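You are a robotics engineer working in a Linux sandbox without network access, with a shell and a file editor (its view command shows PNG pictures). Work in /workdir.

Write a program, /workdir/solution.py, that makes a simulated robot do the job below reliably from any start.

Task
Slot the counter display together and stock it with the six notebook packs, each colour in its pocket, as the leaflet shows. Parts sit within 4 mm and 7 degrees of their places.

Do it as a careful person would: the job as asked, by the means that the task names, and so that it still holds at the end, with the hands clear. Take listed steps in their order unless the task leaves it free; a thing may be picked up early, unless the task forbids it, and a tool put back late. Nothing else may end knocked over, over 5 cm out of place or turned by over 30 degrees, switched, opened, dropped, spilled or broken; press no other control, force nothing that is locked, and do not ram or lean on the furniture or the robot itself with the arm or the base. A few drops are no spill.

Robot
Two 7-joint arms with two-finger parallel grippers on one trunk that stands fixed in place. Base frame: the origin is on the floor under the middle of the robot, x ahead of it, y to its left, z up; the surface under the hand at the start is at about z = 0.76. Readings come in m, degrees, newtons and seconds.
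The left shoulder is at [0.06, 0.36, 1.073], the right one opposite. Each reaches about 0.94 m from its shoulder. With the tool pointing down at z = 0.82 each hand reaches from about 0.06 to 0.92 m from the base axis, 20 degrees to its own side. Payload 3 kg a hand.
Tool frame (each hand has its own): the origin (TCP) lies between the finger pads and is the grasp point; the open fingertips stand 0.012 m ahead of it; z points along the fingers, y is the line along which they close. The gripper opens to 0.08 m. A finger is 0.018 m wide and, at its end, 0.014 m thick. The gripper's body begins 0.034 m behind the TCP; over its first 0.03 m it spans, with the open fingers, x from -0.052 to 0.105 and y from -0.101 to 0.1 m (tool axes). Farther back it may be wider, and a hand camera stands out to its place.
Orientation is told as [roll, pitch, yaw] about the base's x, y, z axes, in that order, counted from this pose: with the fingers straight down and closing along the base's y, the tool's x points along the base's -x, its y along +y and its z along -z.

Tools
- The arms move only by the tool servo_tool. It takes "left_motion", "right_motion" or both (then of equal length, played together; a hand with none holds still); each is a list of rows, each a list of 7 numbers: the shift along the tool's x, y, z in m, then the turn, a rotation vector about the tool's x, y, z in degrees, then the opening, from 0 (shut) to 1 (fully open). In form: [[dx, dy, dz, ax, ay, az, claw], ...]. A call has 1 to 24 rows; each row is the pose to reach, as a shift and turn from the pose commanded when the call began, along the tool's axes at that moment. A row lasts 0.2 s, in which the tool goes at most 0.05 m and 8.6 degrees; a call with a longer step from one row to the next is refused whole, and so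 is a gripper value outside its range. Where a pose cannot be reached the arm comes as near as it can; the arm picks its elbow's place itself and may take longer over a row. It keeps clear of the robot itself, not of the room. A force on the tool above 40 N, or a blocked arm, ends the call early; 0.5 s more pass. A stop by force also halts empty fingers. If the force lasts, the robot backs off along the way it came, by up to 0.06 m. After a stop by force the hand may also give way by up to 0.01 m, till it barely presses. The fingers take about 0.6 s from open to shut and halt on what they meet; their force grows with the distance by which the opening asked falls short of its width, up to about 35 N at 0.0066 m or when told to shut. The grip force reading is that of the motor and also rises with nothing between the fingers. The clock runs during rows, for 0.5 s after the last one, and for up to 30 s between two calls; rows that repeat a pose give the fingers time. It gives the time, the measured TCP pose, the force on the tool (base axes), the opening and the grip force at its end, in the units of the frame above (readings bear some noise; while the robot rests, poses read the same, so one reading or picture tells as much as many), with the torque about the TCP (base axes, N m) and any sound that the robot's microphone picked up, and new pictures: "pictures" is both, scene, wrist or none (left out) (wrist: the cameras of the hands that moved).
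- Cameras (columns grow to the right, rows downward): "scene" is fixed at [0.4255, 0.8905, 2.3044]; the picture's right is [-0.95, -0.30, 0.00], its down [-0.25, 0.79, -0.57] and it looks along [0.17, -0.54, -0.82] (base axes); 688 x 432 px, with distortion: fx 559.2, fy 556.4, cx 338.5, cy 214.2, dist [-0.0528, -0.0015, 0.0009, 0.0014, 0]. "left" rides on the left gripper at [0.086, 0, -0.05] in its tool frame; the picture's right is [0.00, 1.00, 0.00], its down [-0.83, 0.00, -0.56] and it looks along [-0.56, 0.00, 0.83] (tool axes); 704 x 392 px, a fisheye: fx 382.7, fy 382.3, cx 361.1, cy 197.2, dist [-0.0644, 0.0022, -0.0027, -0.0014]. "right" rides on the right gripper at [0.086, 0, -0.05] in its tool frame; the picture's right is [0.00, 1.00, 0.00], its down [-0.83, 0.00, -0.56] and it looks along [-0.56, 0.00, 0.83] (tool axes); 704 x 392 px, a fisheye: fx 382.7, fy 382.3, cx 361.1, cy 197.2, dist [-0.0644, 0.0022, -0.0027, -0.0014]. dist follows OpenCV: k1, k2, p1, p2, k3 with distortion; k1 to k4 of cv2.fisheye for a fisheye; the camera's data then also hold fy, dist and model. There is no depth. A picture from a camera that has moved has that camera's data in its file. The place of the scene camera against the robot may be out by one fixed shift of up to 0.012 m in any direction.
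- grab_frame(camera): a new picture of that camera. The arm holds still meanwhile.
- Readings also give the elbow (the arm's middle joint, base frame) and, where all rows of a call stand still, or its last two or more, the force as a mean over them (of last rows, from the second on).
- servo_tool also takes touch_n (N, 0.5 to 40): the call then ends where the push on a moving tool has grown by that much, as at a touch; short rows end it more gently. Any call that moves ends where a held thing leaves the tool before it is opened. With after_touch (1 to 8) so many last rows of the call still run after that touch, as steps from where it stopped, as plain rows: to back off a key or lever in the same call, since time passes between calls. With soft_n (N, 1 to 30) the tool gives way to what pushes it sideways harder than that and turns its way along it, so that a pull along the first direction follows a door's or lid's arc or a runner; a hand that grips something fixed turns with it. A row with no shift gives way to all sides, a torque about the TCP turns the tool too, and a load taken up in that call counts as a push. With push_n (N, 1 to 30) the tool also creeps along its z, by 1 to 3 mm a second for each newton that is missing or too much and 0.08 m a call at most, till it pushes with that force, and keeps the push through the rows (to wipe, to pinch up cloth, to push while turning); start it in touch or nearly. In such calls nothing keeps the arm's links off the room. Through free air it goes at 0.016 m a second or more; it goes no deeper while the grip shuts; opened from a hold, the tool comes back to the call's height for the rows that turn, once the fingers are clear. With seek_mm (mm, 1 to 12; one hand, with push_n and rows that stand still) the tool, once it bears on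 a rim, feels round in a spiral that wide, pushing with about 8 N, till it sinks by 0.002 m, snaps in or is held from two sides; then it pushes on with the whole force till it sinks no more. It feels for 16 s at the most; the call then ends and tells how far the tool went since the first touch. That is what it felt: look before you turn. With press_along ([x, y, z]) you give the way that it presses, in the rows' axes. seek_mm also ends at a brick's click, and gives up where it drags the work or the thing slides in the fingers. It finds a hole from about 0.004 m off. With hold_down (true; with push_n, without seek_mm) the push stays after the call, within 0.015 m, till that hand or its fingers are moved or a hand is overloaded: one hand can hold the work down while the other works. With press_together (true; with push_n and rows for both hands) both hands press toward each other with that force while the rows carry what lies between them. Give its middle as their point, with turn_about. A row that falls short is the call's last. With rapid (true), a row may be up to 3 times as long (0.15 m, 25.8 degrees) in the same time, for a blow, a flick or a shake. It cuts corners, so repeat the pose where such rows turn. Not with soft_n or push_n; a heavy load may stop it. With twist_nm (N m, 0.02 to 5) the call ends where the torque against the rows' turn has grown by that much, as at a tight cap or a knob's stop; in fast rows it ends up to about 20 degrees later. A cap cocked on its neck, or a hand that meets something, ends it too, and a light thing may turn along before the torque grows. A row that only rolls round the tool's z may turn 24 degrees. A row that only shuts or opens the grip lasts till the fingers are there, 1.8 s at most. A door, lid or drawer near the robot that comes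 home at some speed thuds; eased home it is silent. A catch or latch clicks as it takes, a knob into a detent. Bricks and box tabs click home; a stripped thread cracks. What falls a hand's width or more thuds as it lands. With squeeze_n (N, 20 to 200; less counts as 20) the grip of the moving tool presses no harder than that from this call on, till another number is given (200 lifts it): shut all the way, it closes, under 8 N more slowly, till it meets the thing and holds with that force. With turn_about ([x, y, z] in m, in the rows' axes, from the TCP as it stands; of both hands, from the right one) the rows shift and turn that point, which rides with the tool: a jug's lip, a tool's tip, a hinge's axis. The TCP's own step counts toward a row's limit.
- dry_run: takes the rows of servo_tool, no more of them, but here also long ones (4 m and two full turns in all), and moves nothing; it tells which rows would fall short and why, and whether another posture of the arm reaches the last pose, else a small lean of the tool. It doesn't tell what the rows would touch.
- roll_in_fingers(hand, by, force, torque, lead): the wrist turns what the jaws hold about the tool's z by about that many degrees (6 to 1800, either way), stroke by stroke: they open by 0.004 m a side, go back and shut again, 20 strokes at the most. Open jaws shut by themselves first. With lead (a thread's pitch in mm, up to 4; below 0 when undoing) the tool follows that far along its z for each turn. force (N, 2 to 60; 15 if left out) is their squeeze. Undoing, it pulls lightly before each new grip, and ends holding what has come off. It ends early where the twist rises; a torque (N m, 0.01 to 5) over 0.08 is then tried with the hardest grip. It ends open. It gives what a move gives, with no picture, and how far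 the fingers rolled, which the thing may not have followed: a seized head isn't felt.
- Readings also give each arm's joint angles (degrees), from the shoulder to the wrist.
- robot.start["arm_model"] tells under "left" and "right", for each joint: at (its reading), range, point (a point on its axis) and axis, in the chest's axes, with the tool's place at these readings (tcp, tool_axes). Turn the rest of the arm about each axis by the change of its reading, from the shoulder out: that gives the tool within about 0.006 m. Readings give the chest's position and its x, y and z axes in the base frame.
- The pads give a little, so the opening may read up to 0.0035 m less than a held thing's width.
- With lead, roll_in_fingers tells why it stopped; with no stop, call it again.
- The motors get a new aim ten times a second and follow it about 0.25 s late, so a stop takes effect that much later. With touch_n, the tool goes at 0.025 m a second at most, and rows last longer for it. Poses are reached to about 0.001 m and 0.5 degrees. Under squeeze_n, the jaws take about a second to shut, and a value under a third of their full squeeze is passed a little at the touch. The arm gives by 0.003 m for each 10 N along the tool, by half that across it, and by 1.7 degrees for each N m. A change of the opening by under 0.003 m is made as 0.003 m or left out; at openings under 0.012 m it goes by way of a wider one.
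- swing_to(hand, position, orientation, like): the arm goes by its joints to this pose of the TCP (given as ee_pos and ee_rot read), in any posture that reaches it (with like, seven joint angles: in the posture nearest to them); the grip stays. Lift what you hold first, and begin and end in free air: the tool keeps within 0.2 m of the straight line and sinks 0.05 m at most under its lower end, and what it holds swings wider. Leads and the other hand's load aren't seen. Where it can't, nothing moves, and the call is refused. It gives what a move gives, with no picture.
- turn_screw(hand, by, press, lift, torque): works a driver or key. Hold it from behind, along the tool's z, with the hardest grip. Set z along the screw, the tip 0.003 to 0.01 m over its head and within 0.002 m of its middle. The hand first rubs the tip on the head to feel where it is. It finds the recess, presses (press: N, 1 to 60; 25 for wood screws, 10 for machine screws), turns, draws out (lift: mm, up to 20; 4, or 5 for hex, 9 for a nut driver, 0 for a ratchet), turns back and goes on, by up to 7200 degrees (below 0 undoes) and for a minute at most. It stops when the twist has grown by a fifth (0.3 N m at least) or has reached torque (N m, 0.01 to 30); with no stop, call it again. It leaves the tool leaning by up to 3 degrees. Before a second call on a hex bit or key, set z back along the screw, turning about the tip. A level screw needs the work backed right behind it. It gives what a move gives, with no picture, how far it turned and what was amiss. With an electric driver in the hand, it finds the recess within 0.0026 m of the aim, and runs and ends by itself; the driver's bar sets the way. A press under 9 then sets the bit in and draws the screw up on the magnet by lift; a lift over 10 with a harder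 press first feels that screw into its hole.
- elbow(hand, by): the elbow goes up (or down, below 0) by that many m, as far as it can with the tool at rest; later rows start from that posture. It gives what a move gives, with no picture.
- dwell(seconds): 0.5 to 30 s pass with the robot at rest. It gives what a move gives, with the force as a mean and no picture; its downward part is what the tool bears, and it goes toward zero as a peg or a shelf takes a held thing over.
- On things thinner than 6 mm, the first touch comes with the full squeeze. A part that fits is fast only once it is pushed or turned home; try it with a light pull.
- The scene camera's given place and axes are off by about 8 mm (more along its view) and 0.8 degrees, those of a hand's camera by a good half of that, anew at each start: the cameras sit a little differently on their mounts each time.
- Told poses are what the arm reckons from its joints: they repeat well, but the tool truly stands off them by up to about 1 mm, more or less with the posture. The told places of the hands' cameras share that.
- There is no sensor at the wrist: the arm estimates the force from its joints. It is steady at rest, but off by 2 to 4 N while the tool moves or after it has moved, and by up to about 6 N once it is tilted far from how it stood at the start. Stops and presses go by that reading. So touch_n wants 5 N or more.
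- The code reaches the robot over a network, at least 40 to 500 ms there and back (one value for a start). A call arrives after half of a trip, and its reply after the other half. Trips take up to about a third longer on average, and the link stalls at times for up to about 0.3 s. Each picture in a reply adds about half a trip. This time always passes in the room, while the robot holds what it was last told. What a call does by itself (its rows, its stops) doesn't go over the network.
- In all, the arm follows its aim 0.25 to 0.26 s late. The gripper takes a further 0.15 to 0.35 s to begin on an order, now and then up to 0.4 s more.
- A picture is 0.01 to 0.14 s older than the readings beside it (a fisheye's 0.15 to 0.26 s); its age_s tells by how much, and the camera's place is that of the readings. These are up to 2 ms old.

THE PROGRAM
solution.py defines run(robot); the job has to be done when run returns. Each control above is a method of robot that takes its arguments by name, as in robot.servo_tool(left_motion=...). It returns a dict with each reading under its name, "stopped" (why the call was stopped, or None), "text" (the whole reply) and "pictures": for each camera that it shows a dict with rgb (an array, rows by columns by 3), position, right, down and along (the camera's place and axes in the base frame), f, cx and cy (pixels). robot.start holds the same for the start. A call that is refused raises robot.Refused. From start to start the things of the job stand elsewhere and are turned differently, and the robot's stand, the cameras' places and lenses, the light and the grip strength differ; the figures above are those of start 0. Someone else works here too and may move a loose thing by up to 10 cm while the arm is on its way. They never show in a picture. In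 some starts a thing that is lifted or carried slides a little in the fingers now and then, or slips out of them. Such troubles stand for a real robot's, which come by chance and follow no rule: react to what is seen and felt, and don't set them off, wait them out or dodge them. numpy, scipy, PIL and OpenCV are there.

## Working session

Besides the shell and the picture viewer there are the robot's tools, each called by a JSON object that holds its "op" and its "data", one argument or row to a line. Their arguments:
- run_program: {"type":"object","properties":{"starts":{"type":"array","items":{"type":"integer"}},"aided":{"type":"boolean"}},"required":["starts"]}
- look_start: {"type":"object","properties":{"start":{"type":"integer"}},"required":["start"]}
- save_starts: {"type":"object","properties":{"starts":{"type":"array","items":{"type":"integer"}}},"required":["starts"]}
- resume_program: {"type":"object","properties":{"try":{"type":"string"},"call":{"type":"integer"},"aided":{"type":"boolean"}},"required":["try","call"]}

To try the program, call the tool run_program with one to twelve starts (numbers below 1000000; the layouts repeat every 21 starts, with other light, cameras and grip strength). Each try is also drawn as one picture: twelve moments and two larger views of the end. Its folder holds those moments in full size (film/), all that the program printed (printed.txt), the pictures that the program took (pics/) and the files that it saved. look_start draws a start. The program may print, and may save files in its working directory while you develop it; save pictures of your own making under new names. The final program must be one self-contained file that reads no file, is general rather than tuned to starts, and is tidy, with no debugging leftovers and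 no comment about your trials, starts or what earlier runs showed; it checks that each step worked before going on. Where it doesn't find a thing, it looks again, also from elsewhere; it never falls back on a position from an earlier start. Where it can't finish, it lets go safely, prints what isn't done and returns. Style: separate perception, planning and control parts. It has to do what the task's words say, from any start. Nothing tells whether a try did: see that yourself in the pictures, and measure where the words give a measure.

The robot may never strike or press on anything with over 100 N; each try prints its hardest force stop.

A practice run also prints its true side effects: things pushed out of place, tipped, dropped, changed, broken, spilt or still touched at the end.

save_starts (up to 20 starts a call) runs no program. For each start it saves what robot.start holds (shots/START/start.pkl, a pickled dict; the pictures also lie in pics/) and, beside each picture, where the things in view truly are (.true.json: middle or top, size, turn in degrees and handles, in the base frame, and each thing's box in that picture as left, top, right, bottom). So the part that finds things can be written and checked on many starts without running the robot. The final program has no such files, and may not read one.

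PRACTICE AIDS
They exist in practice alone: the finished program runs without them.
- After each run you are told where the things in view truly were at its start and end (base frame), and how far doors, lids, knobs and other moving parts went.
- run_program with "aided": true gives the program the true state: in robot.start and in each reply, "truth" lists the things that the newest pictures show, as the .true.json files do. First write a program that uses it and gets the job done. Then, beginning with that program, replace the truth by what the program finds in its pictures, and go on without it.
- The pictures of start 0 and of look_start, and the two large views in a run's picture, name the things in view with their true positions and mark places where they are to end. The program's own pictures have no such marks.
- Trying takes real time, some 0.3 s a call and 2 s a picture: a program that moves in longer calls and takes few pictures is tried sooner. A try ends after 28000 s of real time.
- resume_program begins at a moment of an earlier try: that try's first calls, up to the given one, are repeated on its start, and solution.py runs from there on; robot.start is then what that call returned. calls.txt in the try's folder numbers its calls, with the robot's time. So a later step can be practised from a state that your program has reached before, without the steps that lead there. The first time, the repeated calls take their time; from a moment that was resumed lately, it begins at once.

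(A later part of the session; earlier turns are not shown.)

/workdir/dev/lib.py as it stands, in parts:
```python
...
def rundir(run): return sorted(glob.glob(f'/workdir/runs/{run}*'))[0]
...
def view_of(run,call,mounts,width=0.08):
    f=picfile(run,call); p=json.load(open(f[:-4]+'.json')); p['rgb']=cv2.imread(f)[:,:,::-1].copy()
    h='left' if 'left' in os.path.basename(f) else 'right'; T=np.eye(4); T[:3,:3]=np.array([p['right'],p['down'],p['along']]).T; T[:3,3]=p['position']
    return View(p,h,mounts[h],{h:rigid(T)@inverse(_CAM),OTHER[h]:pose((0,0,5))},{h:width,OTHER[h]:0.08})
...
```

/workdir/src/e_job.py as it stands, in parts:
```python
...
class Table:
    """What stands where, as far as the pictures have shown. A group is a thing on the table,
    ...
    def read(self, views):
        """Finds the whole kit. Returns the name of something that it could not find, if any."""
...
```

```bash
cd /workdir; python - <<'E'
import glob,re
rows=[]
for d in sorted(glob.glob('runs/02[56]_*')):
    last=None; out=[]
    for l in open(d+'/log.txt'):
        if 'close_on' in l and 'True' in l: last=l.split('close_on')[1].split('(')[0].strip()
        elif '  held' in l and last:
            m=[float(x) for x in re.findall(r'-?\d+\.\d+',l.split('moved')[1])[:6]]
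            out.append(f"{last.split()[0][:4]}:{m[0]:.0f},{m[2]:.0f},{m[4]:.0f}"); last=None
        elif 'SLIP' in l: out.append('**'+l.split('SLIP')[1].split('(')[0].strip()+'**')
    if out: print(d[5:],' '.join(out))
E
cat > dev/t11.py <<'E'
exec(open('/workdir/dev/lib.py').read())
import resource
m=lambda:resource.getrusage(resource.RUSAGE_SELF).ru_maxrss/1024
print(m()); tb=Table(); d=rundir('026_start7')
calls=[int(l.split()[0]) for l in open(d+'/calls.txt') if 'grab_frame' in l][:5]
v=[view_of('026_start7',c,tb.mounts) for c in calls]; t=time.time()
print(tb.read(v),m(),time.time()-t); print([(k,x.nbytes>>20) for k,x in v[0].maps.items() if k[0]=='edges'],len(v[0].maps))
E
OMP_NUM_THREADS=1 python dev/t11.py
```

```text
025_start0 pane:-0,0,-0 pane:0,0,-0 pane:2,-14,0 pric:-0,0,0 low:-1,1,-0 high:-1,0,0 tall:-1,2,-0 low:-0,-0,-0 low:1,-0,-1 tall:5,-1,-5 tall:-0,0,0
025_start1 pane:1,-0,-0 pane:-1,1,-0 pane:-0,1,-0 **price board**
025_start3 pane:0,1,-0 pane:-0,1,0 pane:1,1,0 pric:-0,0,0 low:-1,-0,1 high:-1,1,0 tall:-0,0,-0 low:-1,0,0 low:0,-1,-1
025_start4 pane:-0,1,-0 pane:-2,1,0 pane:-2,1,1 pric:-1,2,-0 low:0,2,-0 high:0,0,-0 tall:-0,1,0
025_start8 **low riser** pane:-0,1,-1 pane:-2,2,-0 pane:-1,2,-0 pric:4,1,-0 low:1,-2,3 **high board**
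025_start9 pane:1,0,-0 pane:-0,2,0 pane:-1,1,-0 pric:-0,0,0 low:-1,1,-0 high:0,2,0 tall:0,2,-0
026_start10 pane:11,-24,-5 pane:-0,1,-0 pane:0,1,-0 pric:-0,0,0 low:-1,-0,0 high:-1,1,0 **tall board**
026_start11 **tall riser** pane:-0,1,-0 pane:-1,2,0 pane:-1,2,1 pric:-0,1,-0 low:1,1,-0 high:0,1,-0 tall:1,1,-0 low:-2,2,2 low:-3,1,1 tall:1,1,-0 tall:3,2,0 blue:-1,2,1 oran:-2,2,1 red:-1,1,0 **green pack**
026_start2 pane:-0,0,-1 **panel**
026_start7 pane:-0,0,-0 pane:0,1,-0 pane:6,-17,-2 pric:0,2,-0 low:-1,2,-0 high:-1,1,0 tall:1,0,-0 low:-1,-1,1 low:-1,0,1 tall:2,1,0 **tall riser**
92.26171875
None 497.70703125 26.63593339920044
[(('edges', 0.0), 8), (('edges', 5.0), 8), (('edges', 2.5), 8), (('edges', 1.5), 8), (('edges', 10.0), 8)] 32
```

```bash
cd /workdir; ls; wc -l src/*.py dev/*; cat src/a_model.py
```

```text
build.py
dev
pics
runs
shots
solution.py
src
start0
v
   350 src/a_model.py
   434 src/b_perception.py
   365 src/c_planning.py
   121 src/d_control.py
   650 src/e_job.py
    30 dev/base.py
     2 dev/ev.sh
     1 dev/he0_left.npy
     1 dev/he0_right.npy
    46 dev/hooks.py
     1 dev/last.sh
    41 dev/lay.py
   203 dev/layouts.pkl
    43 dev/lib.py
    30 dev/m1.py
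    30 dev/m2.py
    30 dev/m3.py
    19 dev/m4.py
    14 dev/m5.py
    17 dev/m6.py
    31 dev/m7.py
    41 dev/meas.py
    34 dev/mini.py
    66 dev/paper.py
    18 dev/pfit.py
    15 dev/pic.py
     2 dev/pp.sh
     8 dev/show.py
    58 dev/survey_old.py
    18 dev/t1.py
     9 dev/t10.py
     7 dev/t11.py
    23 dev/t2.py
    22 dev/t3.py
    22 dev/t4.py
     9 dev/t5.py
     5 dev/t6.py
    10 dev/t7.py
    19 dev/t8.py
    13 dev/t9.py
    85 dev/tail.py
    42 dev/x_board.py
    24 dev/x_grip.py
    31 dev/x_press.py
  3040 total
"""Builds the counter display and stocks it, step by step as its leaflet shows.

Parts of this file:
  MODEL       shapes of the kit, of its racks and of the hands; the leaflet's places
  PERCEPTION  finds those shapes in the hand cameras' pictures
  PLANNING    reach, clearance, routes, grasps and the building site
  CONTROL     moves the arms and the fingers
  JOB         the leaflet's steps, each one checked before the next
"""
import itertools
from contextlib import suppress

import cv2
import numpy as np
from scipy.optimize import linear_sum_assignment
from scipy.spatial.transform import Rotation

# ======================================================================================
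# MODEL
# A thing's frame: origin in the middle of its foot, x to the right, y to the back, z up.
# Lengths are in m and angles in degrees.
# ======================================================================================

TABLE_Z = 0.76
HANDS = ("left", "right")
EX, EY, EZ = np.eye(3)


def pose(position=(0, 0, 0), yaw=0.0, pitch=0.0, roll=0.0):
    matrix = np.eye(4)
    matrix[:3, :3] = Rotation.from_euler("xyz", [roll, pitch, yaw], degrees=True).as_matrix()
    matrix[:3, 3] = position
    return matrix


def step_pose(step):
    """The pose(s) of a shift and a rotation vector, given as six numbers."""
    step = np.asarray(step, float)
    matrix = np.zeros(step.shape[:-1] + (4, 4))
    matrix[..., :3, :3] = Rotation.from_rotvec(step[..., 3:], degrees=True).as_matrix()
    matrix[..., :3, 3] = step[..., :3]
    matrix[..., 3, 3] = 1
    return matrix


def pose_step(matrix):
    return np.r_[matrix[:3, 3], Rotation.from_matrix(matrix[:3, :3]).as_rotvec(degrees=True)]


def inverse(matrix):
    result = np.eye(4)
    result[:3, :3] = matrix[:3, :3].T
    result[:3, 3] = -matrix[:3, :3].T @ matrix[:3, 3]
    return result


def rigid(matrix):
    """The pose, rid of the rounding errors that products of poses gather."""
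    result, turn = matrix.copy(), matrix[:3, :3]
    result[:3, :3] = 1.5 * turn - 0.5 * turn @ turn.T @ turn
    return result


def apply(matrix, points):
    return np.asarray(points) @ matrix[:3, :3].T + matrix[:3, 3]


def raised(matrix, height):
    return pose((0, 0, height)) @ matrix


def blend(start, end, share):
    return start @ step_pose(pose_step(inverse(start) @ end) * share)


def gap_between(first, second):
    """Distance and angle between two poses."""
    step = pose_step(inverse(first) @ second)
    return np.linalg.norm(step[:3]), np.linalg.norm(step[3:])


def yaw_of(matrix):
    return np.degrees(np.arctan2(matrix[1, 0], matrix[0, 0]))


def wrap(angle, period=360.0):
    return (angle + period / 2) % period - period / 2


def unit(vector):
    vector = np.asarray(vector, float)
    return vector / np.maximum(np.linalg.norm(vector, axis=-1, keepdims=True), 1e-12)


class Shape:
    """Boxes that fill a thing, and points along its edges with the two faces that meet there."""

    SPACING = 0.004

    def __init__(self):
        self.lows, self.highs = np.zeros((0, 3)), np.zeros((0, 3))
        self.edges = np.zeros((0, 6, 3))  # point, direction, then normal and breadth of each face

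    @property
    def size(self):
        return self.highs.max(0) - self.lows.min(0)

    @property
    def middle(self):
        return (self.highs.max(0) + self.lows.min(0)) / 2

    def fill(self, low, high):
        self.lows, self.highs = np.vstack([self.lows, low]), np.vstack([self.highs, high])
        return self

    def edge(self, start, end, *faces):
        start, end = np.asarray(start, float), np.asarray(end, float)
        count = max(1, round(np.linalg.norm(end - start) / self.SPACING))
        rows = np.tile([start, unit(end - start), *faces], (count, 1, 1))
        rows[:, 0] += np.outer((np.arange(count) + 0.5) / count, end - start)
        self.edges = np.concatenate([self.edges, rows])

    def box(self, low, high, along=(0, 1, 2), foot=True):
        """A box with its edges along the given axes."""
        ends, size, axes = np.array([low, high], float), np.subtract(high, low), np.eye(3)
        for axis in along:
            a, b = [i for i in range(3) if i != axis]
            for i, j in itertools.product((0, 1), repeat=2):
                if b == 2 and j == 0 and not foot:
                    continue
                start = ends[0].copy()
                start[a], start[b] = ends[i, a], ends[j, b]
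                out_a, out_b = axes[a] * (2 * i - 1), axes[b] * (2 * j - 1)
                self.edge(start, start + axes[axis] * size[axis],
                          out_a, -out_b * size[b], out_b, -out_a * size[a])
        return self.fill(low, high)

    def block(self, x, y, top, bottom=0.0, at=(0, 0), **options):
        return self.box([at[0] - x / 2, at[1] - y / 2, bottom],
                        [at[0] + x / 2, at[1] + y / 2, top], **options)

    def recess(self, at, x, y, top, depth):
        """The rim of a slot or hole in a top face."""
        for out, half, run in ((EX, x / 2, EY * y / 2), (EY, y / 2, EX * x / 2)):
            for side in (-1, 1):
                middle = np.array([*at, top]) + side * half * out
                self.edge(middle - run, middle + run, EZ, side * out * 0.015, -side * out, -EZ * depth)

    def plate(self, outline, thickness):
        """A flat part in the x-z plane; the outline runs anticlockwise."""
        corners = np.array([[x, 0, z] for x, z in outline])
        sides = np.roll(corners, -1, 0) - corners
        outs, half = unit(np.cross(EY, sides)), EY * thickness / 2
        for i, (corner, side, out) in enumerate(zip(corners, sides, outs)):
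            if np.linalg.norm(side) > 0.003:
                for face in (-1, 1):
                    self.edge(corner + face * half, corner + side + face * half,
                              face * EY, -out * 0.02, out, -face * 2 * half)
            if unit(sides[i - 1]) @ out > 0.3:
                self.edge(corner - half, corner + half, out, side, outs[i - 1], -sides[i - 1])
        return self


PLATE = 0.004                                   # thickness of panels and boards
PLINTH_TOP, SLOT_DEPTH = 0.026, 0.018
SLOT_X, SLOT_Y = (-0.11, 0.0, 0.11), -0.0105
HOLE_X, HOLE_Y = (-0.055, 0.055), 0.0745
NOTCH_AT = (-0.0567, -0.0189, 0.0189, 0.0567)   # along a panel, from its low end
NOTCH_ENTRY = 0.0265                            # how high a board is when it enters the notches
BOARD_HEIGHT = {"price board": 0.045, "low board": 0.075, "high board": 0.105, "tall board": 0.135}
POST_SIDE, POST_LENGTH, POST_SLOT = 0.014, 0.2535, 0.025
RACK_FLOOR = 0.006


def plinth_shape():
    shape = Shape().block(0.27, 0.193, PLINTH_TOP)
    for x in SLOT_X:
        shape.recess((x, SLOT_Y), 0.0046, 0.1412, PLINTH_TOP, SLOT_DEPTH)
    for x in HOLE_X:
        shape.recess((x, HOLE_Y), 0.0148, 0.0148, PLINTH_TOP, SLOT_DEPTH)
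    return shape


def panel_shape():
    shape, flat, notch, bevel, t = Shape(), 0.0133, 0.0024, 0.0018, PLATE / 2
    outline = [(-0.07, bevel), (-0.07 + bevel, 0), (0.07 - bevel, 0), (0.07, bevel)]
    for at, height in reversed(list(zip(NOTCH_AT, BOARD_HEIGHT.values()))):
        top = height + SLOT_DEPTH
        outline += [(at + flat, top), (at + notch + bevel, top), (at + notch, top - bevel),
                    (at + notch, top - 0.028), (at - notch, top - 0.028), (at - notch, top - bevel),
                    (at - notch - bevel, top), (at - flat, top)]
        shape.fill([at - flat, -t, 0], [at - notch, t, top])
        shape.fill([at - notch, -t, 0], [at + notch, t, top - 0.028])
        shape.fill([at + notch, -t, 0], [at + flat, t, top])
        if at < NOTCH_AT[-1]:
            shape.fill([at + flat, -t, 0], [at + flat + 0.0056, t, top + 0.007])
            shape.fill([at + flat + 0.0056, -t, 0], [at + flat + 0.0112, t, top + 0.022])
    return shape.plate(outline, PLATE)


def board_shape(height, slots=SLOT_X):
    shape, slot, bevel, t, deep = Shape(), 0.0024, 0.0018, PLATE / 2, height - 0.0275
    outline, left = [(-0.125, height), (-0.125, 0)], -0.125
    for x in slots:
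        outline += [(x - slot - bevel, 0), (x - slot, bevel), (x - slot, deep),
                    (x + slot, deep), (x + slot, bevel), (x + slot + bevel, 0)]
        shape.fill([left, -t, 0], [x - slot, t, height])
        shape.fill([x - slot, -t, deep], [x + slot, t, height])
        left = x + slot
    shape.fill([left, -t, 0], [0.125, t, height])
    return shape.plate(outline + [(0.125, 0), (0.125, height)], PLATE)


def post_shape():
    """Its slot runs along its y."""
    half, slot, bevel, top, floor = POST_SIDE / 2, 0.0024, 0.0012, POST_LENGTH, POST_LENGTH - POST_SLOT
    side = [(half, 0), (half, top), (slot + bevel, top), (slot, top - bevel), (slot, floor)]
    shape = Shape().plate(side + [(-x, z) for x, z in reversed(side)], POST_SIDE)
    shape.fill([-half, -half, 0], [half, half, floor])
    return shape.fill([-half, -half, floor], [-slot, half, top]).fill([slot, -half, floor], [half, half, top])


def pack_shape():
    tray = Shape().block(0.1, 0.03, 0.034)
    return tray.block(0.09, 0.029, 0.147, 0.034, foot=False)


def board_rack_shape():
    shape = Shape().block(0.2, 0.297, RACK_FLOOR, along=(1,))
    for row, side in itertools.product(range(8), (-1, 1)):
        shape.block(0.2, 0.006, 0.022, RACK_FLOOR, (0, -0.14 + 0.04 * row + side * 0.0055), foot=False)
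    return shape


def pack_rack_shape():
    shape = Shape().block(0.252, 0.166, RACK_FLOOR, along=(1,))
    for y, side in itertools.product((-0.06, 0, 0.06), (-1, 1)):
        shape.block(0.252, 0.006, 0.026, RACK_FLOOR, (0, y + side * 0.02), foot=False)
    return shape


SHAPES = {
    "plinth": plinth_shape(),
    "panel": panel_shape(),
    **{name: board_shape(height) for name, height in BOARD_HEIGHT.items()},
    "header": board_shape(0.075, ()),
    "low riser": Shape().block(0.101, 0.03, 0.03),
    "tall riser": Shape().block(0.101, 0.03, 0.06),
    "pack": pack_shape(),
    "post": post_shape(),
    "board rack": board_rack_shape(),
    "pack rack": pack_rack_shape(),
    "post stand": Shape().block(0.15, 0.06, 0.005, foot=False).block(0.15, 0.04, 0.0335, 0.005, foot=False),
}

# Colours as (red - green, blue - green) over the sum, after balancing on the table.
COLOURS = {
    "white": (0.0, -0.01), "wood": (0.11, -0.11), "yellow": (0.12, -0.38), "navy": (-0.10, 0.30),
    "red": (0.52, 0.0), "pink": (0.28, 0.12), "purple": (0.32, 0.23), "blue": (-0.28, 0.29),
    "green": (-0.42, -0.33), "orange": (0.30, -0.29),
}
KIND_COLOUR = {"panel": "navy", "header": "yellow", "pack": "white", **dict.fromkeys(BOARD_HEIGHT, "white")}

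# The leaflet's pockets, by rows from the front, each as (left, right).
POCKETS = (("blue", "orange"), ("red", "green"), ("pink", "purple"))
POCKET_FLOOR = (0.0, 0.03, 0.06)
POCKETED = ("low riser", "tall riser", "pack")

# What the racks hold, and where.
BOARD_RACK = [(kind, pose((-0.009 * (kind == "panel"), -0.14 + 0.04 * row, RACK_FLOOR)))
              for row, kind in enumerate(("price board", "header", "low board", "high board",
                                          "panel", "panel", "panel", "tall board"))]
PACK_RACK = [("pack", pose((x, y, RACK_FLOOR))) for y in (-0.06, 0, 0.06) for x in (-0.065, 0.065)]
POST_STAND = [("post", pose((x, 0, RACK_FLOOR), yaw=90)) for x in (-0.04, 0.04)]


def panel_place(x):
    return pose((x, SLOT_Y, PLINTH_TOP - SLOT_DEPTH), yaw=90)


def board_place(kind):
    return pose((0, SLOT_Y + NOTCH_AT[list(BOARD_HEIGHT).index(kind)], PLINTH_TOP))


def pocket_place(row, side, height=0.0):
    y = SLOT_Y + (NOTCH_AT[row] + NOTCH_AT[row + 1]) / 2
    return pose(((-0.055, 0.055)[side], y, PLINTH_TOP + height))


def post_place(x):
    return pose((x, HOLE_Y, PLINTH_TOP - SLOT_DEPTH), yaw=90)


HEADER_PLACE = pose((0, HOLE_Y, PLINTH_TOP - SLOT_DEPTH + POST_LENGTH - POST_SLOT))


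class Body:
    """A thing in the room, where it is believed to be."""

    def __init__(self, kind, place, shape=None):
        self.kind, self.pose = kind, place
        self.shape = shape or SHAPES[kind]
        self.colour = KIND_COLOUR.get(kind, "wood")
        self.name = kind

    @property
    def middle(self):
        return apply(self.pose, self.shape.middle)


def loaded(kind, contents=()):
    """A thing that stands on the table, followed by the things that it holds."""
    return [Body(kind, np.eye(4)), *(Body(part, place) for part, place in contents)]


def move_bodies(bodies, motion):
    for body in bodies:
        body.pose = rigid(motion @ body.pose)


def place_bodies(bodies, place):
    """Puts the first body at the place, and takes the others along."""
    move_bodies(bodies, place @ inverse(bodies[0].pose))


FULL_OPENING, FINGER_TIP = 0.08, 0.012


def finger_shape(opening):
    shape = Shape()
    for side in (-1, 1):
        for x, inner, outer, z0, z1 in ((0.009, 0, 0.017, 0.003, FINGER_TIP),
                                        (0.0095, 0, 0.021, -0.009, 0.003),
                                        (0.0105, 0.002, 0.0265, -0.034, -0.009)):
            y0, y1 = sorted((side * (opening / 2 + inner), side * (opening / 2 + outer)))
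            shape.fill([-x, y0, z0], [x, y1, z1])
    return shape


PALM = (Shape()
        .fill([-0.021, -0.102, -0.05], [0.021, 0.102, -0.034])
        .fill([-0.032, -0.104, -0.105], [0.032, 0.104, -0.05])
        .fill([-0.053, -0.04, -0.075], [-0.028, 0.04, -0.034])
        .fill([0.03, -0.015, -0.1], [0.07, 0.015, -0.055])
        .fill([0.065, -0.025, -0.075], [0.106, 0.025, -0.034])
        .fill([-0.05, -0.05, -0.28], [0.05, 0.05, -0.105]))


def hand_bodies(tool, opening):
    return [Body("fingers", tool, finger_shape(opening)), Body("palm", tool, PALM)]
```

```bash
cd /workdir; cat src/b_perception.py
```

```text
# ======================================================================================
# PERCEPTION
# ======================================================================================

WORK_AREA = ((0.33, 1.08), (-0.68, 0.68))

# How a thing on the table is first spotted: a colour, the heights at which it shows, its blur,
# where on the thing it is, the thing's possible turns, and how far off the spot may be.
ANY_TURN, HALF_TURN, FACING = range(0, 360, 30), range(0, 180, 30), range(-150, -29, 30)
CLUES = {
    "plinth": ("wood", [0.026], 0.045, (0, 0), ANY_TURN, 0.045),
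    "board rack": ("navy", [0.09, 0.12], 0.025, (0, 0.06), FACING, 0.06),
    "pack rack": ("cover", [0.1, 0.13], 0.05, (0, 0), FACING, 0.07),
    "post stand": ("wood", [0.15, 0.18, 0.21, 0.24], 0.004, (0.04, 0), ANY_TURN, 0.025),
    "low riser": ("wood", [0.025], 0.012, (0, 0), HALF_TURN, 0.03),
    "tall riser": ("wood", [0.045], 0.012, (0, 0), HALF_TURN, 0.03),
}


class View:
    """One picture of a hand's fisheye camera, with that camera's place."""

    BINS = 8

    def __init__(self, picture, hand, mount, tools, openings):
        self.hand, self.rgb = hand, np.asarray(picture["rgb"])
        axes = np.array([picture["right"], picture["down"], picture["along"]], float).T
        self.told = np.eye(4)
        self.told[:3, :3] = Rotation.from_matrix(axes).as_matrix()
        self.told[:3, 3] = picture["position"]
        self.pose = self.told @ mount
        self.focus = np.array([picture["f"], picture.get("fy", picture["f"])], np.float32)
        self.centre = np.array([picture["cx"], picture["cy"]], np.float32)
        self.dist = [float(k) for k in picture["dist"][:4]]
        self.limit = np.array(self.rgb.shape[1::-1]) - 1
        self.hands = [body for h in HANDS for body in hand_bodies(tools[h], openings[h])
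                      if h != hand or body.kind == "fingers"]
        self.image = np.sqrt(cv2.GaussianBlur(self.rgb.astype(np.float32), (0, 0), 0.7) + 12) * 20
        self.maps = {}

    def project(self, points):
        return self.project_local(apply(inverse(self.pose), points))

    def project_local(self, local):
        radius = np.hypot(local[..., 0], local[..., 1]) + 1e-9
        angle = np.minimum(np.arctan2(radius, local[..., 2]), 1.4)
        a, (k1, k2, k3, k4) = angle * angle, self.dist
        scale = angle * (1 + a * (k1 + a * (k2 + a * (k3 + a * k4)))) / radius
        return local[..., :2] * scale[..., None] * self.focus + self.centre

    def shows(self, pixels, border=5):
        inside = np.all((pixels >= border) & (pixels <= self.limit - border), axis=-1)
        return inside & (np.linalg.norm(pixels - self.centre, axis=-1) < 0.97 * self.focus[0])

    def read(self, image, pixels):
        """The image's values at the nearest pixels; nothing outside of it."""
        at = np.clip(pixels + 0.5, 0, self.limit).astype(np.int32)
        return image[at[..., 1], at[..., 0]]

    def chroma(self):
        if "chroma" not in self.maps:
            smooth = cv2.GaussianBlur(self.rgb.astype(np.float32), (0, 0), 1.0) + 2
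            sample = smooth[::6, ::6].reshape(-1, 3)
            tint = np.abs(sample / sample.mean(1, keepdims=True) - 1).max(1)
            grey = sample[(tint < 0.13) & (sample[:, 1] > 70)]
            white = np.median(grey, 0) if len(grey) > 100 else np.array([175.0, 180.0, 172.0])
            red, green, blue = cv2.split(smooth / white.astype(np.float32))
            total = red + green + blue
            self.maps["chroma"] = ((red - green) / total, (blue - green) / total, total / 3)
        return self.maps["chroma"]

    def colour_map(self, colour, blur=0.0):
        """How much each pixel has that colour, from 0 to 1."""
        if (colour, blur) not in self.maps:
            if blur:
                result = cv2.GaussianBlur(self.colour_map(colour), (0, 0), blur)
            else:
                a, b, light = self.chroma()
                if colour == "cover":
                    result = np.max([self.colour_map(c) for row in POCKETS for c in row], axis=0)
                else:
                    a0, b0 = COLOURS[colour]
                    width = 0.045 + 0.2 * np.hypot(a0, b0)
                    result = 1 / (1 + (((a - a0) ** 2 + (b - b0) ** 2) / np.float32(width ** 2)) ** 3)
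                    floor = {"white": 0.3, "wood": 0.12}.get(colour, 0.04)
                    result *= np.clip(light / floor - 0.5, 0, 1)
                result[[0, -1]], result[:, [0, -1]] = 0, 0
            self.maps[colour, blur] = result
        return self.maps[colour, blur]

    def edge_maps(self, blur=0.0):
        """For each direction across an edge, how much of such an edge each pixel shows."""
        if ("edges", blur) not in self.maps:
            if blur:
                size = 2 * int(blur) + 1
                result = [cv2.GaussianBlur(cv2.dilate(m, np.ones((size, size))), (0, 0), blur * 0.7)
                          for m in self.edge_maps()]
            else:
                gx, gy = (cv2.Sobel(self.image, cv2.CV_32F, *d, scale=0.125) for d in ((1, 0), (0, 1)))
                xx, xy, yy = (cv2.GaussianBlur((p * q).sum(2), (0, 0), 0.7)
                              for p, q in ((gx, gx), (gx, gy), (gy, gy)))
                result = []
                for angle in np.arange(self.BINS) * 2 * np.pi / self.BINS:
                    across = (xx - yy) * np.float32(np.cos(angle)) + xy * np.float32(2 * np.sin(angle))
                    across = np.sqrt(np.maximum(across - 0.4 * (xx + yy), 0))
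                    result.append(across / (across + 5))
            result = np.array(result)
            result[:, [0, -1]], result[:, :, [0, -1]] = 0, 0
            self.maps["edges", blur] = result
        return self.maps["edges", blur]


def hidden(eye, points, body, margin):
    """Which points lie behind the body, grown by the margin, as seen from the eye."""
    to_local = inverse(body.pose)
    start = apply(to_local, eye)
    ray = apply(to_local, points) - start
    ray = 1 / np.where(np.abs(ray) < 1e-9, 1e-9, ray)

    def crossed(lows, highs, rays):
        one, two = (lows - margin - start) * rays[:, None], (highs + margin - start) * rays[:, None]
        enter, leave = np.minimum(one, two).max(2), np.maximum(one, two).min(2)
        return ((enter < leave) & (enter < 1) & (leave > 0)).any(1)

    lows, highs = body.shape.lows, body.shape.highs
    result = crossed(lows.min(0)[None], highs.max(0)[None], ray)
    if len(lows) > 1 and result.any():
        result[result] = crossed(lows, highs, ray[result])
    return result


def in_sight(view, points, others, own=None):
    keep = view.shows(view.project(points))
    for body in [*view.hands, *others]:
        if keep.any():
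            margin = -0.0003 if body is own else 0.002 if body in view.hands else 0.0007
            keep[keep] = ~hidden(view.pose[:3, 3], points[keep], body, margin)
    return keep


class Outline:
    """The points on a body's edges that a view should show."""

    def __init__(self, view, body, scene, most=400):
        self.view, self.body = view, body
        edges = body.shape.edges
        eye = apply(inverse(body.pose), view.pose[:3, 3])
        facing = np.einsum("nkj,nj->nk", edges[:, (2, 4)], eye - edges[:, 0]) > 0
        edges, facing = edges[facing.any(1)], facing[facing.any(1)]
        keep = in_sight(view, apply(body.pose, edges[:, 0]), {*scene, body}, body)
        edges, facing = edges[keep], facing[keep]
        pixels, along, *across = (view.project(apply(body.pose, edges[:, 0] + offset)) for offset in
                                  (0, edges[:, 1] * 1e-3, edges[:, 3] * 0.1, edges[:, 5] * 0.1))
        normals = unit(along - pixels)[:, ::-1] * (1, -1)
        breadth = np.stack([((p - pixels) * normals).sum(1) * 10 for p in across], 1)
        rim = ~facing.all(1)
        inward = np.where(facing[:, 0], breadth[:, 0], breadth[:, 1])
        normals[inward > 0] *= -1
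        keep = (rim | (np.abs(breadth).min(1) > 3.5)) & (np.linalg.norm(along - pixels, axis=1) > 0.25)
        keep = np.flatnonzero(keep)
        if len(keep) > most:
            keep = keep[np.linspace(0, len(keep) - 1, most).astype(int)]
        self.local, self.normals, self.rim = edges[keep, 0], normals[keep], rim[keep]

    def __len__(self):
        return len(self.local)

    @property
    def points(self):
        return apply(self.body.pose, self.local)

    def match(self, reach):
        """Looks across the edge for it: the pixels found, and how clear each is."""
        view, normals = self.view, self.normals
        pixels = view.project(self.points)
        offsets = np.arange(-reach - 1, reach + 1.01, 0.5)
        line = pixels[:, None] + offsets[:, None] * normals[:, None]
        profile = 0
        for side in (-1.5, 0, 1.5):
            at = (line + side * normals[:, None, ::-1] * (1, -1)).astype(np.float32)
            profile = profile + cv2.remap(view.image, at[..., 0], at[..., 1], cv2.INTER_CUBIC,
                                          borderMode=cv2.BORDER_REPLICATE) / 3
        slope = np.linalg.norm(profile[:, 2:] - profile[:, :-2], axis=2)
        before, at, after = slope[:, :-2], slope[:, 1:-1], slope[:, 2:]
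        offsets, line = offsets[2:-2], line[:, 2:-2]
        merit = np.where((at >= before) & (at > after), at / (at + 10), 0)
        merit = merit * np.exp(-(offsets / reach) ** 2)
        if self.body.colour != "white":
            colour, out = view.colour_map(self.body.colour), 2 * normals[:, None]
            contrast = view.read(colour, line - out) - view.read(colour, line + out)
            merit = merit * np.where(self.rim[:, None], 1 + 0.8 * contrast, 1)
        pick = np.arange(len(self)), merit.argmax(1)
        bend = np.minimum(before[pick] - 2 * at[pick] + after[pick], -1e-6)
        offset = offsets[pick[1]] + np.clip(0.25 * (before[pick] - after[pick]) / bend, -0.5, 0.5)
        clear = np.where(merit[pick] > 0, np.clip((at[pick] - 2.5) / 7, 0, 1), 0)
        return pixels + offset[:, None] * normals, clear

    def edginess(self, pixels, blur=0.0):
        """How much of an edge that runs the expected way the picture shows at those pixels."""
        bins = np.rint(np.arctan2(self.normals[:, 1], self.normals[:, 0]) / np.pi * View.BINS)
        at = np.clip(pixels + 0.5, 0, self.view.limit).astype(np.int32)
        return self.view.edge_maps(blur)[bins.astype(int) % View.BINS, at[..., 1], at[..., 0]]

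    def borne_out(self):
        found, _ = self.match(2.5)
        miss = np.linalg.norm(found - self.view.project(self.points), axis=1)
        return (miss < 1.3) & (self.edginess(found) > 0.25)


def outlines(views, bodies, scene, most=400):
    found = (Outline(view, body, scene, most) for view in views for body in bodies)
    return [outline for outline in found if len(outline)]


def support(views, bodies, scene):
    """The share of the expected edge points that the pictures bear out."""
    good = total = 0
    for outline in outlines(views, bodies, scene):
        good, total = good + outline.borne_out().sum(), total + len(outline)
    return good / (total + 5)


def search(views, bodies, scene, frame, spans, budget=4000, finest=1.5):
    """Moves the bodies as one, within +-spans along and about the frame's axes, to where
    edges and colours fit best. Returns the score of that fit."""
    lines = outlines(views, bodies, scene, max(30, 240 // len(bodies)))
    if sum(map(len, lines)) < 10:
        return 0.0
    spans, to_frame = np.asarray(spans, float), inverse(frame)
    axes = np.flatnonzero(spans)

    def pixels_of(line, steps):
        to_camera = (inverse(line.view.pose) @ frame @ step_pose(steps) @ to_frame).astype(np.float32)
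        local = line.points.astype(np.float32) @ to_camera[:, :3, :3].transpose(0, 2, 1)
        return line.view.project_local(local + to_camera[:, None, :3, 3])

    def score(steps, grain):
        total, blur = np.zeros(len(steps)), grain / 2 if grain > 2 else 0.0
        for line in lines:
            view, pixels = line.view, pixels_of(line, steps)
            total += line.edginess(pixels, blur).sum(1)
            if line.body.colour != "white" or line.body.kind == "pack":
                name = "cover" if line.body.kind == "pack" else line.body.colour
                colour, out = view.colour_map(name, blur), max(2, 0.7 * grain) * line.normals[line.rim]
                inside = view.read(colour, pixels[:, line.rim] - out)
                outside = view.read(colour, pixels[:, line.rim] + out)
                total += (inside - 0.7 * outside).sum(1) * (0.3 if name == "cover" else 0.8)
        return total / (sum(map(len, lines)) + 15)

    probe = np.vstack([np.zeros(6), np.diag(spans * 0.01)[axes]])
    moved = np.concatenate([((p[1:] - p[0]) * line.normals).sum(2) for line in lines
                            for p in [pixels_of(line, probe)]], axis=1)
    range_px = np.percentile(np.abs(moved), 85, axis=1) * 100
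    grain = finest
    while np.prod(2 * np.ceil(range_px / grain) + 1) > budget:
        grain *= 2
    counts = np.maximum(np.ceil(range_px / grain), 1).astype(int)
    stride = spans[axes] / counts

    def grid(ranges):
        steps = np.zeros((int(np.prod([len(r) for r in ranges])), 6))
        steps[:, axes] = np.array(list(itertools.product(*ranges))) * stride
        return steps

    steps = grid([range(-n, n + 1) for n in counts])
    while True:
        scores = score(steps, grain)
        best = np.argsort(-scores)[:24]
        if grain <= finest:
            break
        grain, stride = grain / 2, stride / 2
        steps = (steps[best, None] + grid([(-1, 0, 1)] * len(axes))).reshape(-1, 6)
        steps = np.unique(steps.round(7), axis=0)
    move_bodies(bodies, frame @ step_pose(steps[best[0]]) @ to_frame)
    return float(scores[best[0]])


class Freedom:
    """Six unknowns of a fit: bodies move together in a frame, or views each in their own.
    The spread says how far along and about each axis they are expected to move."""

    def __init__(self, members, spread, frame=None):
        self.members, self.frame, self.moved = list(members), frame, np.zeros(6)
        self.spread = np.maximum(np.asarray(spread, float), [1e-6] * 3 + [1e-4] * 3)

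    def slopes(self, line, points, gradient):
        """How the points' distances across their edges change with the six unknowns."""
        if line.body in self.members:
            frame, sign = self.frame, 1
        elif line.view in self.members:
            frame, sign = line.view.pose, -1
        else:
            return np.zeros((len(points), 6))
        turning = np.cross(points - frame[:3, 3], gradient) * np.pi / 180
        return sign * np.hstack([gradient @ frame[:3, :3], turning @ frame[:3, :3]])

    def move(self, step):
        self.moved += step
        if self.frame is None:
            for view in self.members:
                view.pose = view.pose @ step_pose(step)
        else:
            move_bodies(self.members, self.frame @ step_pose(step) @ inverse(self.frame))
            self.frame = rigid(self.frame @ step_pose(step))


def refine(views, bodies, scene, freedoms, reaches=(4, 2.5, 2)):
    """Robust least squares on the distances between expected and seen edges.
    Returns the spread that is left in each freedom's unknowns."""
    spread = np.concatenate([freedom.spread for freedom in freedoms])
    normal = np.eye(len(spread))
    for reach in reaches:
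        lines = outlines(views, bodies, scene)
        matches = [line.match(reach) for line in lines]
        for _ in range(3):
            normal = np.eye(len(spread))
            pull = -np.concatenate([freedom.moved for freedom in freedoms]) / spread
            for line, (found, clear) in zip(lines, matches):
                points = line.points
                pixels = line.view.project(points + np.vstack([np.zeros(3), np.eye(3) * 1e-5])[:, None])
                gradient = ((pixels[1:] - pixels[0]) * line.normals).sum(2).T * 1e5
                miss = ((found - pixels[0]) * line.normals).sum(1)
                slopes = np.hstack([f.slopes(line, points, gradient) for f in freedoms]) * spread
                weight = clear / (1 + (miss / (0.3 * reach)) ** 2)
                normal += slopes.T @ (slopes * weight[:, None])
                pull += slopes.T @ (weight * miss)
            step = np.linalg.solve(normal, pull) * spread
            for freedom, part in zip(freedoms, step.reshape(-1, 6)):
                freedom.move(part)
    return (np.sqrt(np.diag(np.linalg.inv(normal))) * spread).reshape(-1, 6)


def fit_near(views, part, beside, scene, frame, spans, freedoms):
    """Refines a part, with the bodies beside it, from where it should be and from the best place
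    within the spans. The second has to fit clearly better. Returns the support of the chosen fit."""
    movable = [part, *beside, *views]
    start, fits = [thing.pose for thing in movable], []
    for searching in (False, True):
        for thing, place in zip(movable, start):
            thing.pose = place
        if searching:
            search(views, [part], scene, frame, spans, budget=2500)
        refine(views, [part, *beside], scene, freedoms())
        fits.append((support(views, [part], scene) + 0.06 * (not searching), [thing.pose for thing in movable]))
    fit, places = max(fits, key=lambda result: result[0])
    for thing, place in zip(movable, places):
        thing.pose = place
    return fit


def on_table(bodies, shift=0.02, turn=10.0):
    """The freedom of bodies that stand on the table with the first of them."""
    return Freedom(bodies, [shift, shift, 0, 0, 0, turn], bodies[0].pose)


def unsteady(views, shift=0.0005, turn=0.1):
    """The freedoms of cameras that truly stand a little off their told places."""
    return [Freedom([view], [shift] * 3 + [turn] * 3) for view in views]


def colour_peaks(views, colour, heights, blur, scene, most):
    """Places on the table over which the views show that colour at those heights."""
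    cell = 0.005
    x, y = np.meshgrid(np.arange(*WORK_AREA[0], cell), np.arange(*WORK_AREA[1], cell), indexing="ij")
    total, count = np.zeros(x.size), np.zeros(x.size)
    for view, height in itertools.product(views, heights):
        points = np.stack([x.ravel(), y.ravel(), np.full(x.size, TABLE_Z + height)], -1)
        seen = in_sight(view, points, [])
        shown = seen * view.read(view.colour_map(colour), view.project(points))
        lit = np.flatnonzero(shown > 0.1)
        beyond = view.pose[:3, 3] + 1.5 * unit(points[lit] - view.pose[:3, 3])
        for body in scene:
            explained = lit[hidden(view.pose[:3, 3], beyond, body, 0.004)]
            seen[explained], shown[explained] = False, 0
        total, count = total + shown, count + seen
    level = total / np.maximum(count, 0.5 + len(heights) / 2)
    level = cv2.GaussianBlur(level.reshape(x.shape), (0, 0), blur / cell)
    peaks = []
    while len(peaks) < most and level.max() > 0.12:
        at = np.unravel_index(level.argmax(), level.shape)
        peaks.append(np.array([x[at], y[at], TABLE_Z]))
        level[np.hypot(x - x[at], y - y[at]) < 0.02 + 2 * blur] = 0
    return peaks


def hunt(views, bodies, scene, starts, shift, turn):
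    """Tries the first body, with the others on it, near each start pose and leaves it at the best."""
    def search_from(start, spans, **options):
        place_bodies(bodies, start)
        return search(views, bodies, [*scene, *bodies], start, spans, **options), bodies[0].pose

    found = [search_from(start, [shift, shift, 0, 0, 0, turn], budget=600, finest=5.0) for start in starts]
    found.sort(key=lambda result: -result[0])
    found = [search_from(start, [0.01, 0.01, 0, 0, 0, 5], budget=600) for _, start in found[:5]]
    if not found:
        return 0.0
    score, best = max(found, key=lambda result: result[0])
    place_bodies(bodies, best)
    refine(views, bodies, [*scene, *bodies], [on_table(bodies), *unsteady(views, 0.001, 0.2)])
    return score


def find(views, bodies, scene):
    """Looks for a thing that stands on the table, with what it holds, by its colour and then by
    its edges. Tells how well it fits."""
    colour, heights, blur, offset, yaws, shift = CLUES[bodies[0].kind]
    peaks = colour_peaks(views, colour, heights, blur, scene, 3)
    starts = [pose(peak, yaw) @ pose(-np.array([*offset, 0])) for peak in peaks for yaw in yaws]
    return hunt(views, bodies, scene, starts, shift, 15)


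def find_loose(views, kinds, scene):
    """The best fitting loose thing of one of these kinds that is not yet part of the scene."""
    found = [(find(views, [body], scene), body) for body in (Body(kind, np.eye(4)) for kind in sorted(kinds))]
    found = [(score, body) for score, body in found if support(views, [body], scene) > 0.55]
    return max(found, key=lambda result: result[0])[1] if found else None


def pack_colours(views, packs, scene):
    """The colour of each pack's front cover; each colour is given once."""
    names = [name for row in POCKETS for name in row]
    cover = np.array([[x, -0.0152, z] for x in np.linspace(-0.03, 0.035, 9) for z in np.linspace(0.05, 0.138, 12)])
    misfit = np.ones((len(packs), len(names)))
    for row, pack in enumerate(packs):
        points, tints = apply(pack.pose, cover), []
        for view in views:
            pixels = view.project(points[in_sight(view, points, scene, pack)])
            tints.extend(np.transpose([view.read(channel, pixels) for channel in view.chroma()[:2]]))
        if tints:
            misfit[row] = np.linalg.norm(np.median(tints, 0) - [COLOURS[name] for name in names], axis=1)
    _, columns = linear_sum_assignment(misfit ** 2)
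    return [names[column] for column in columns]
```

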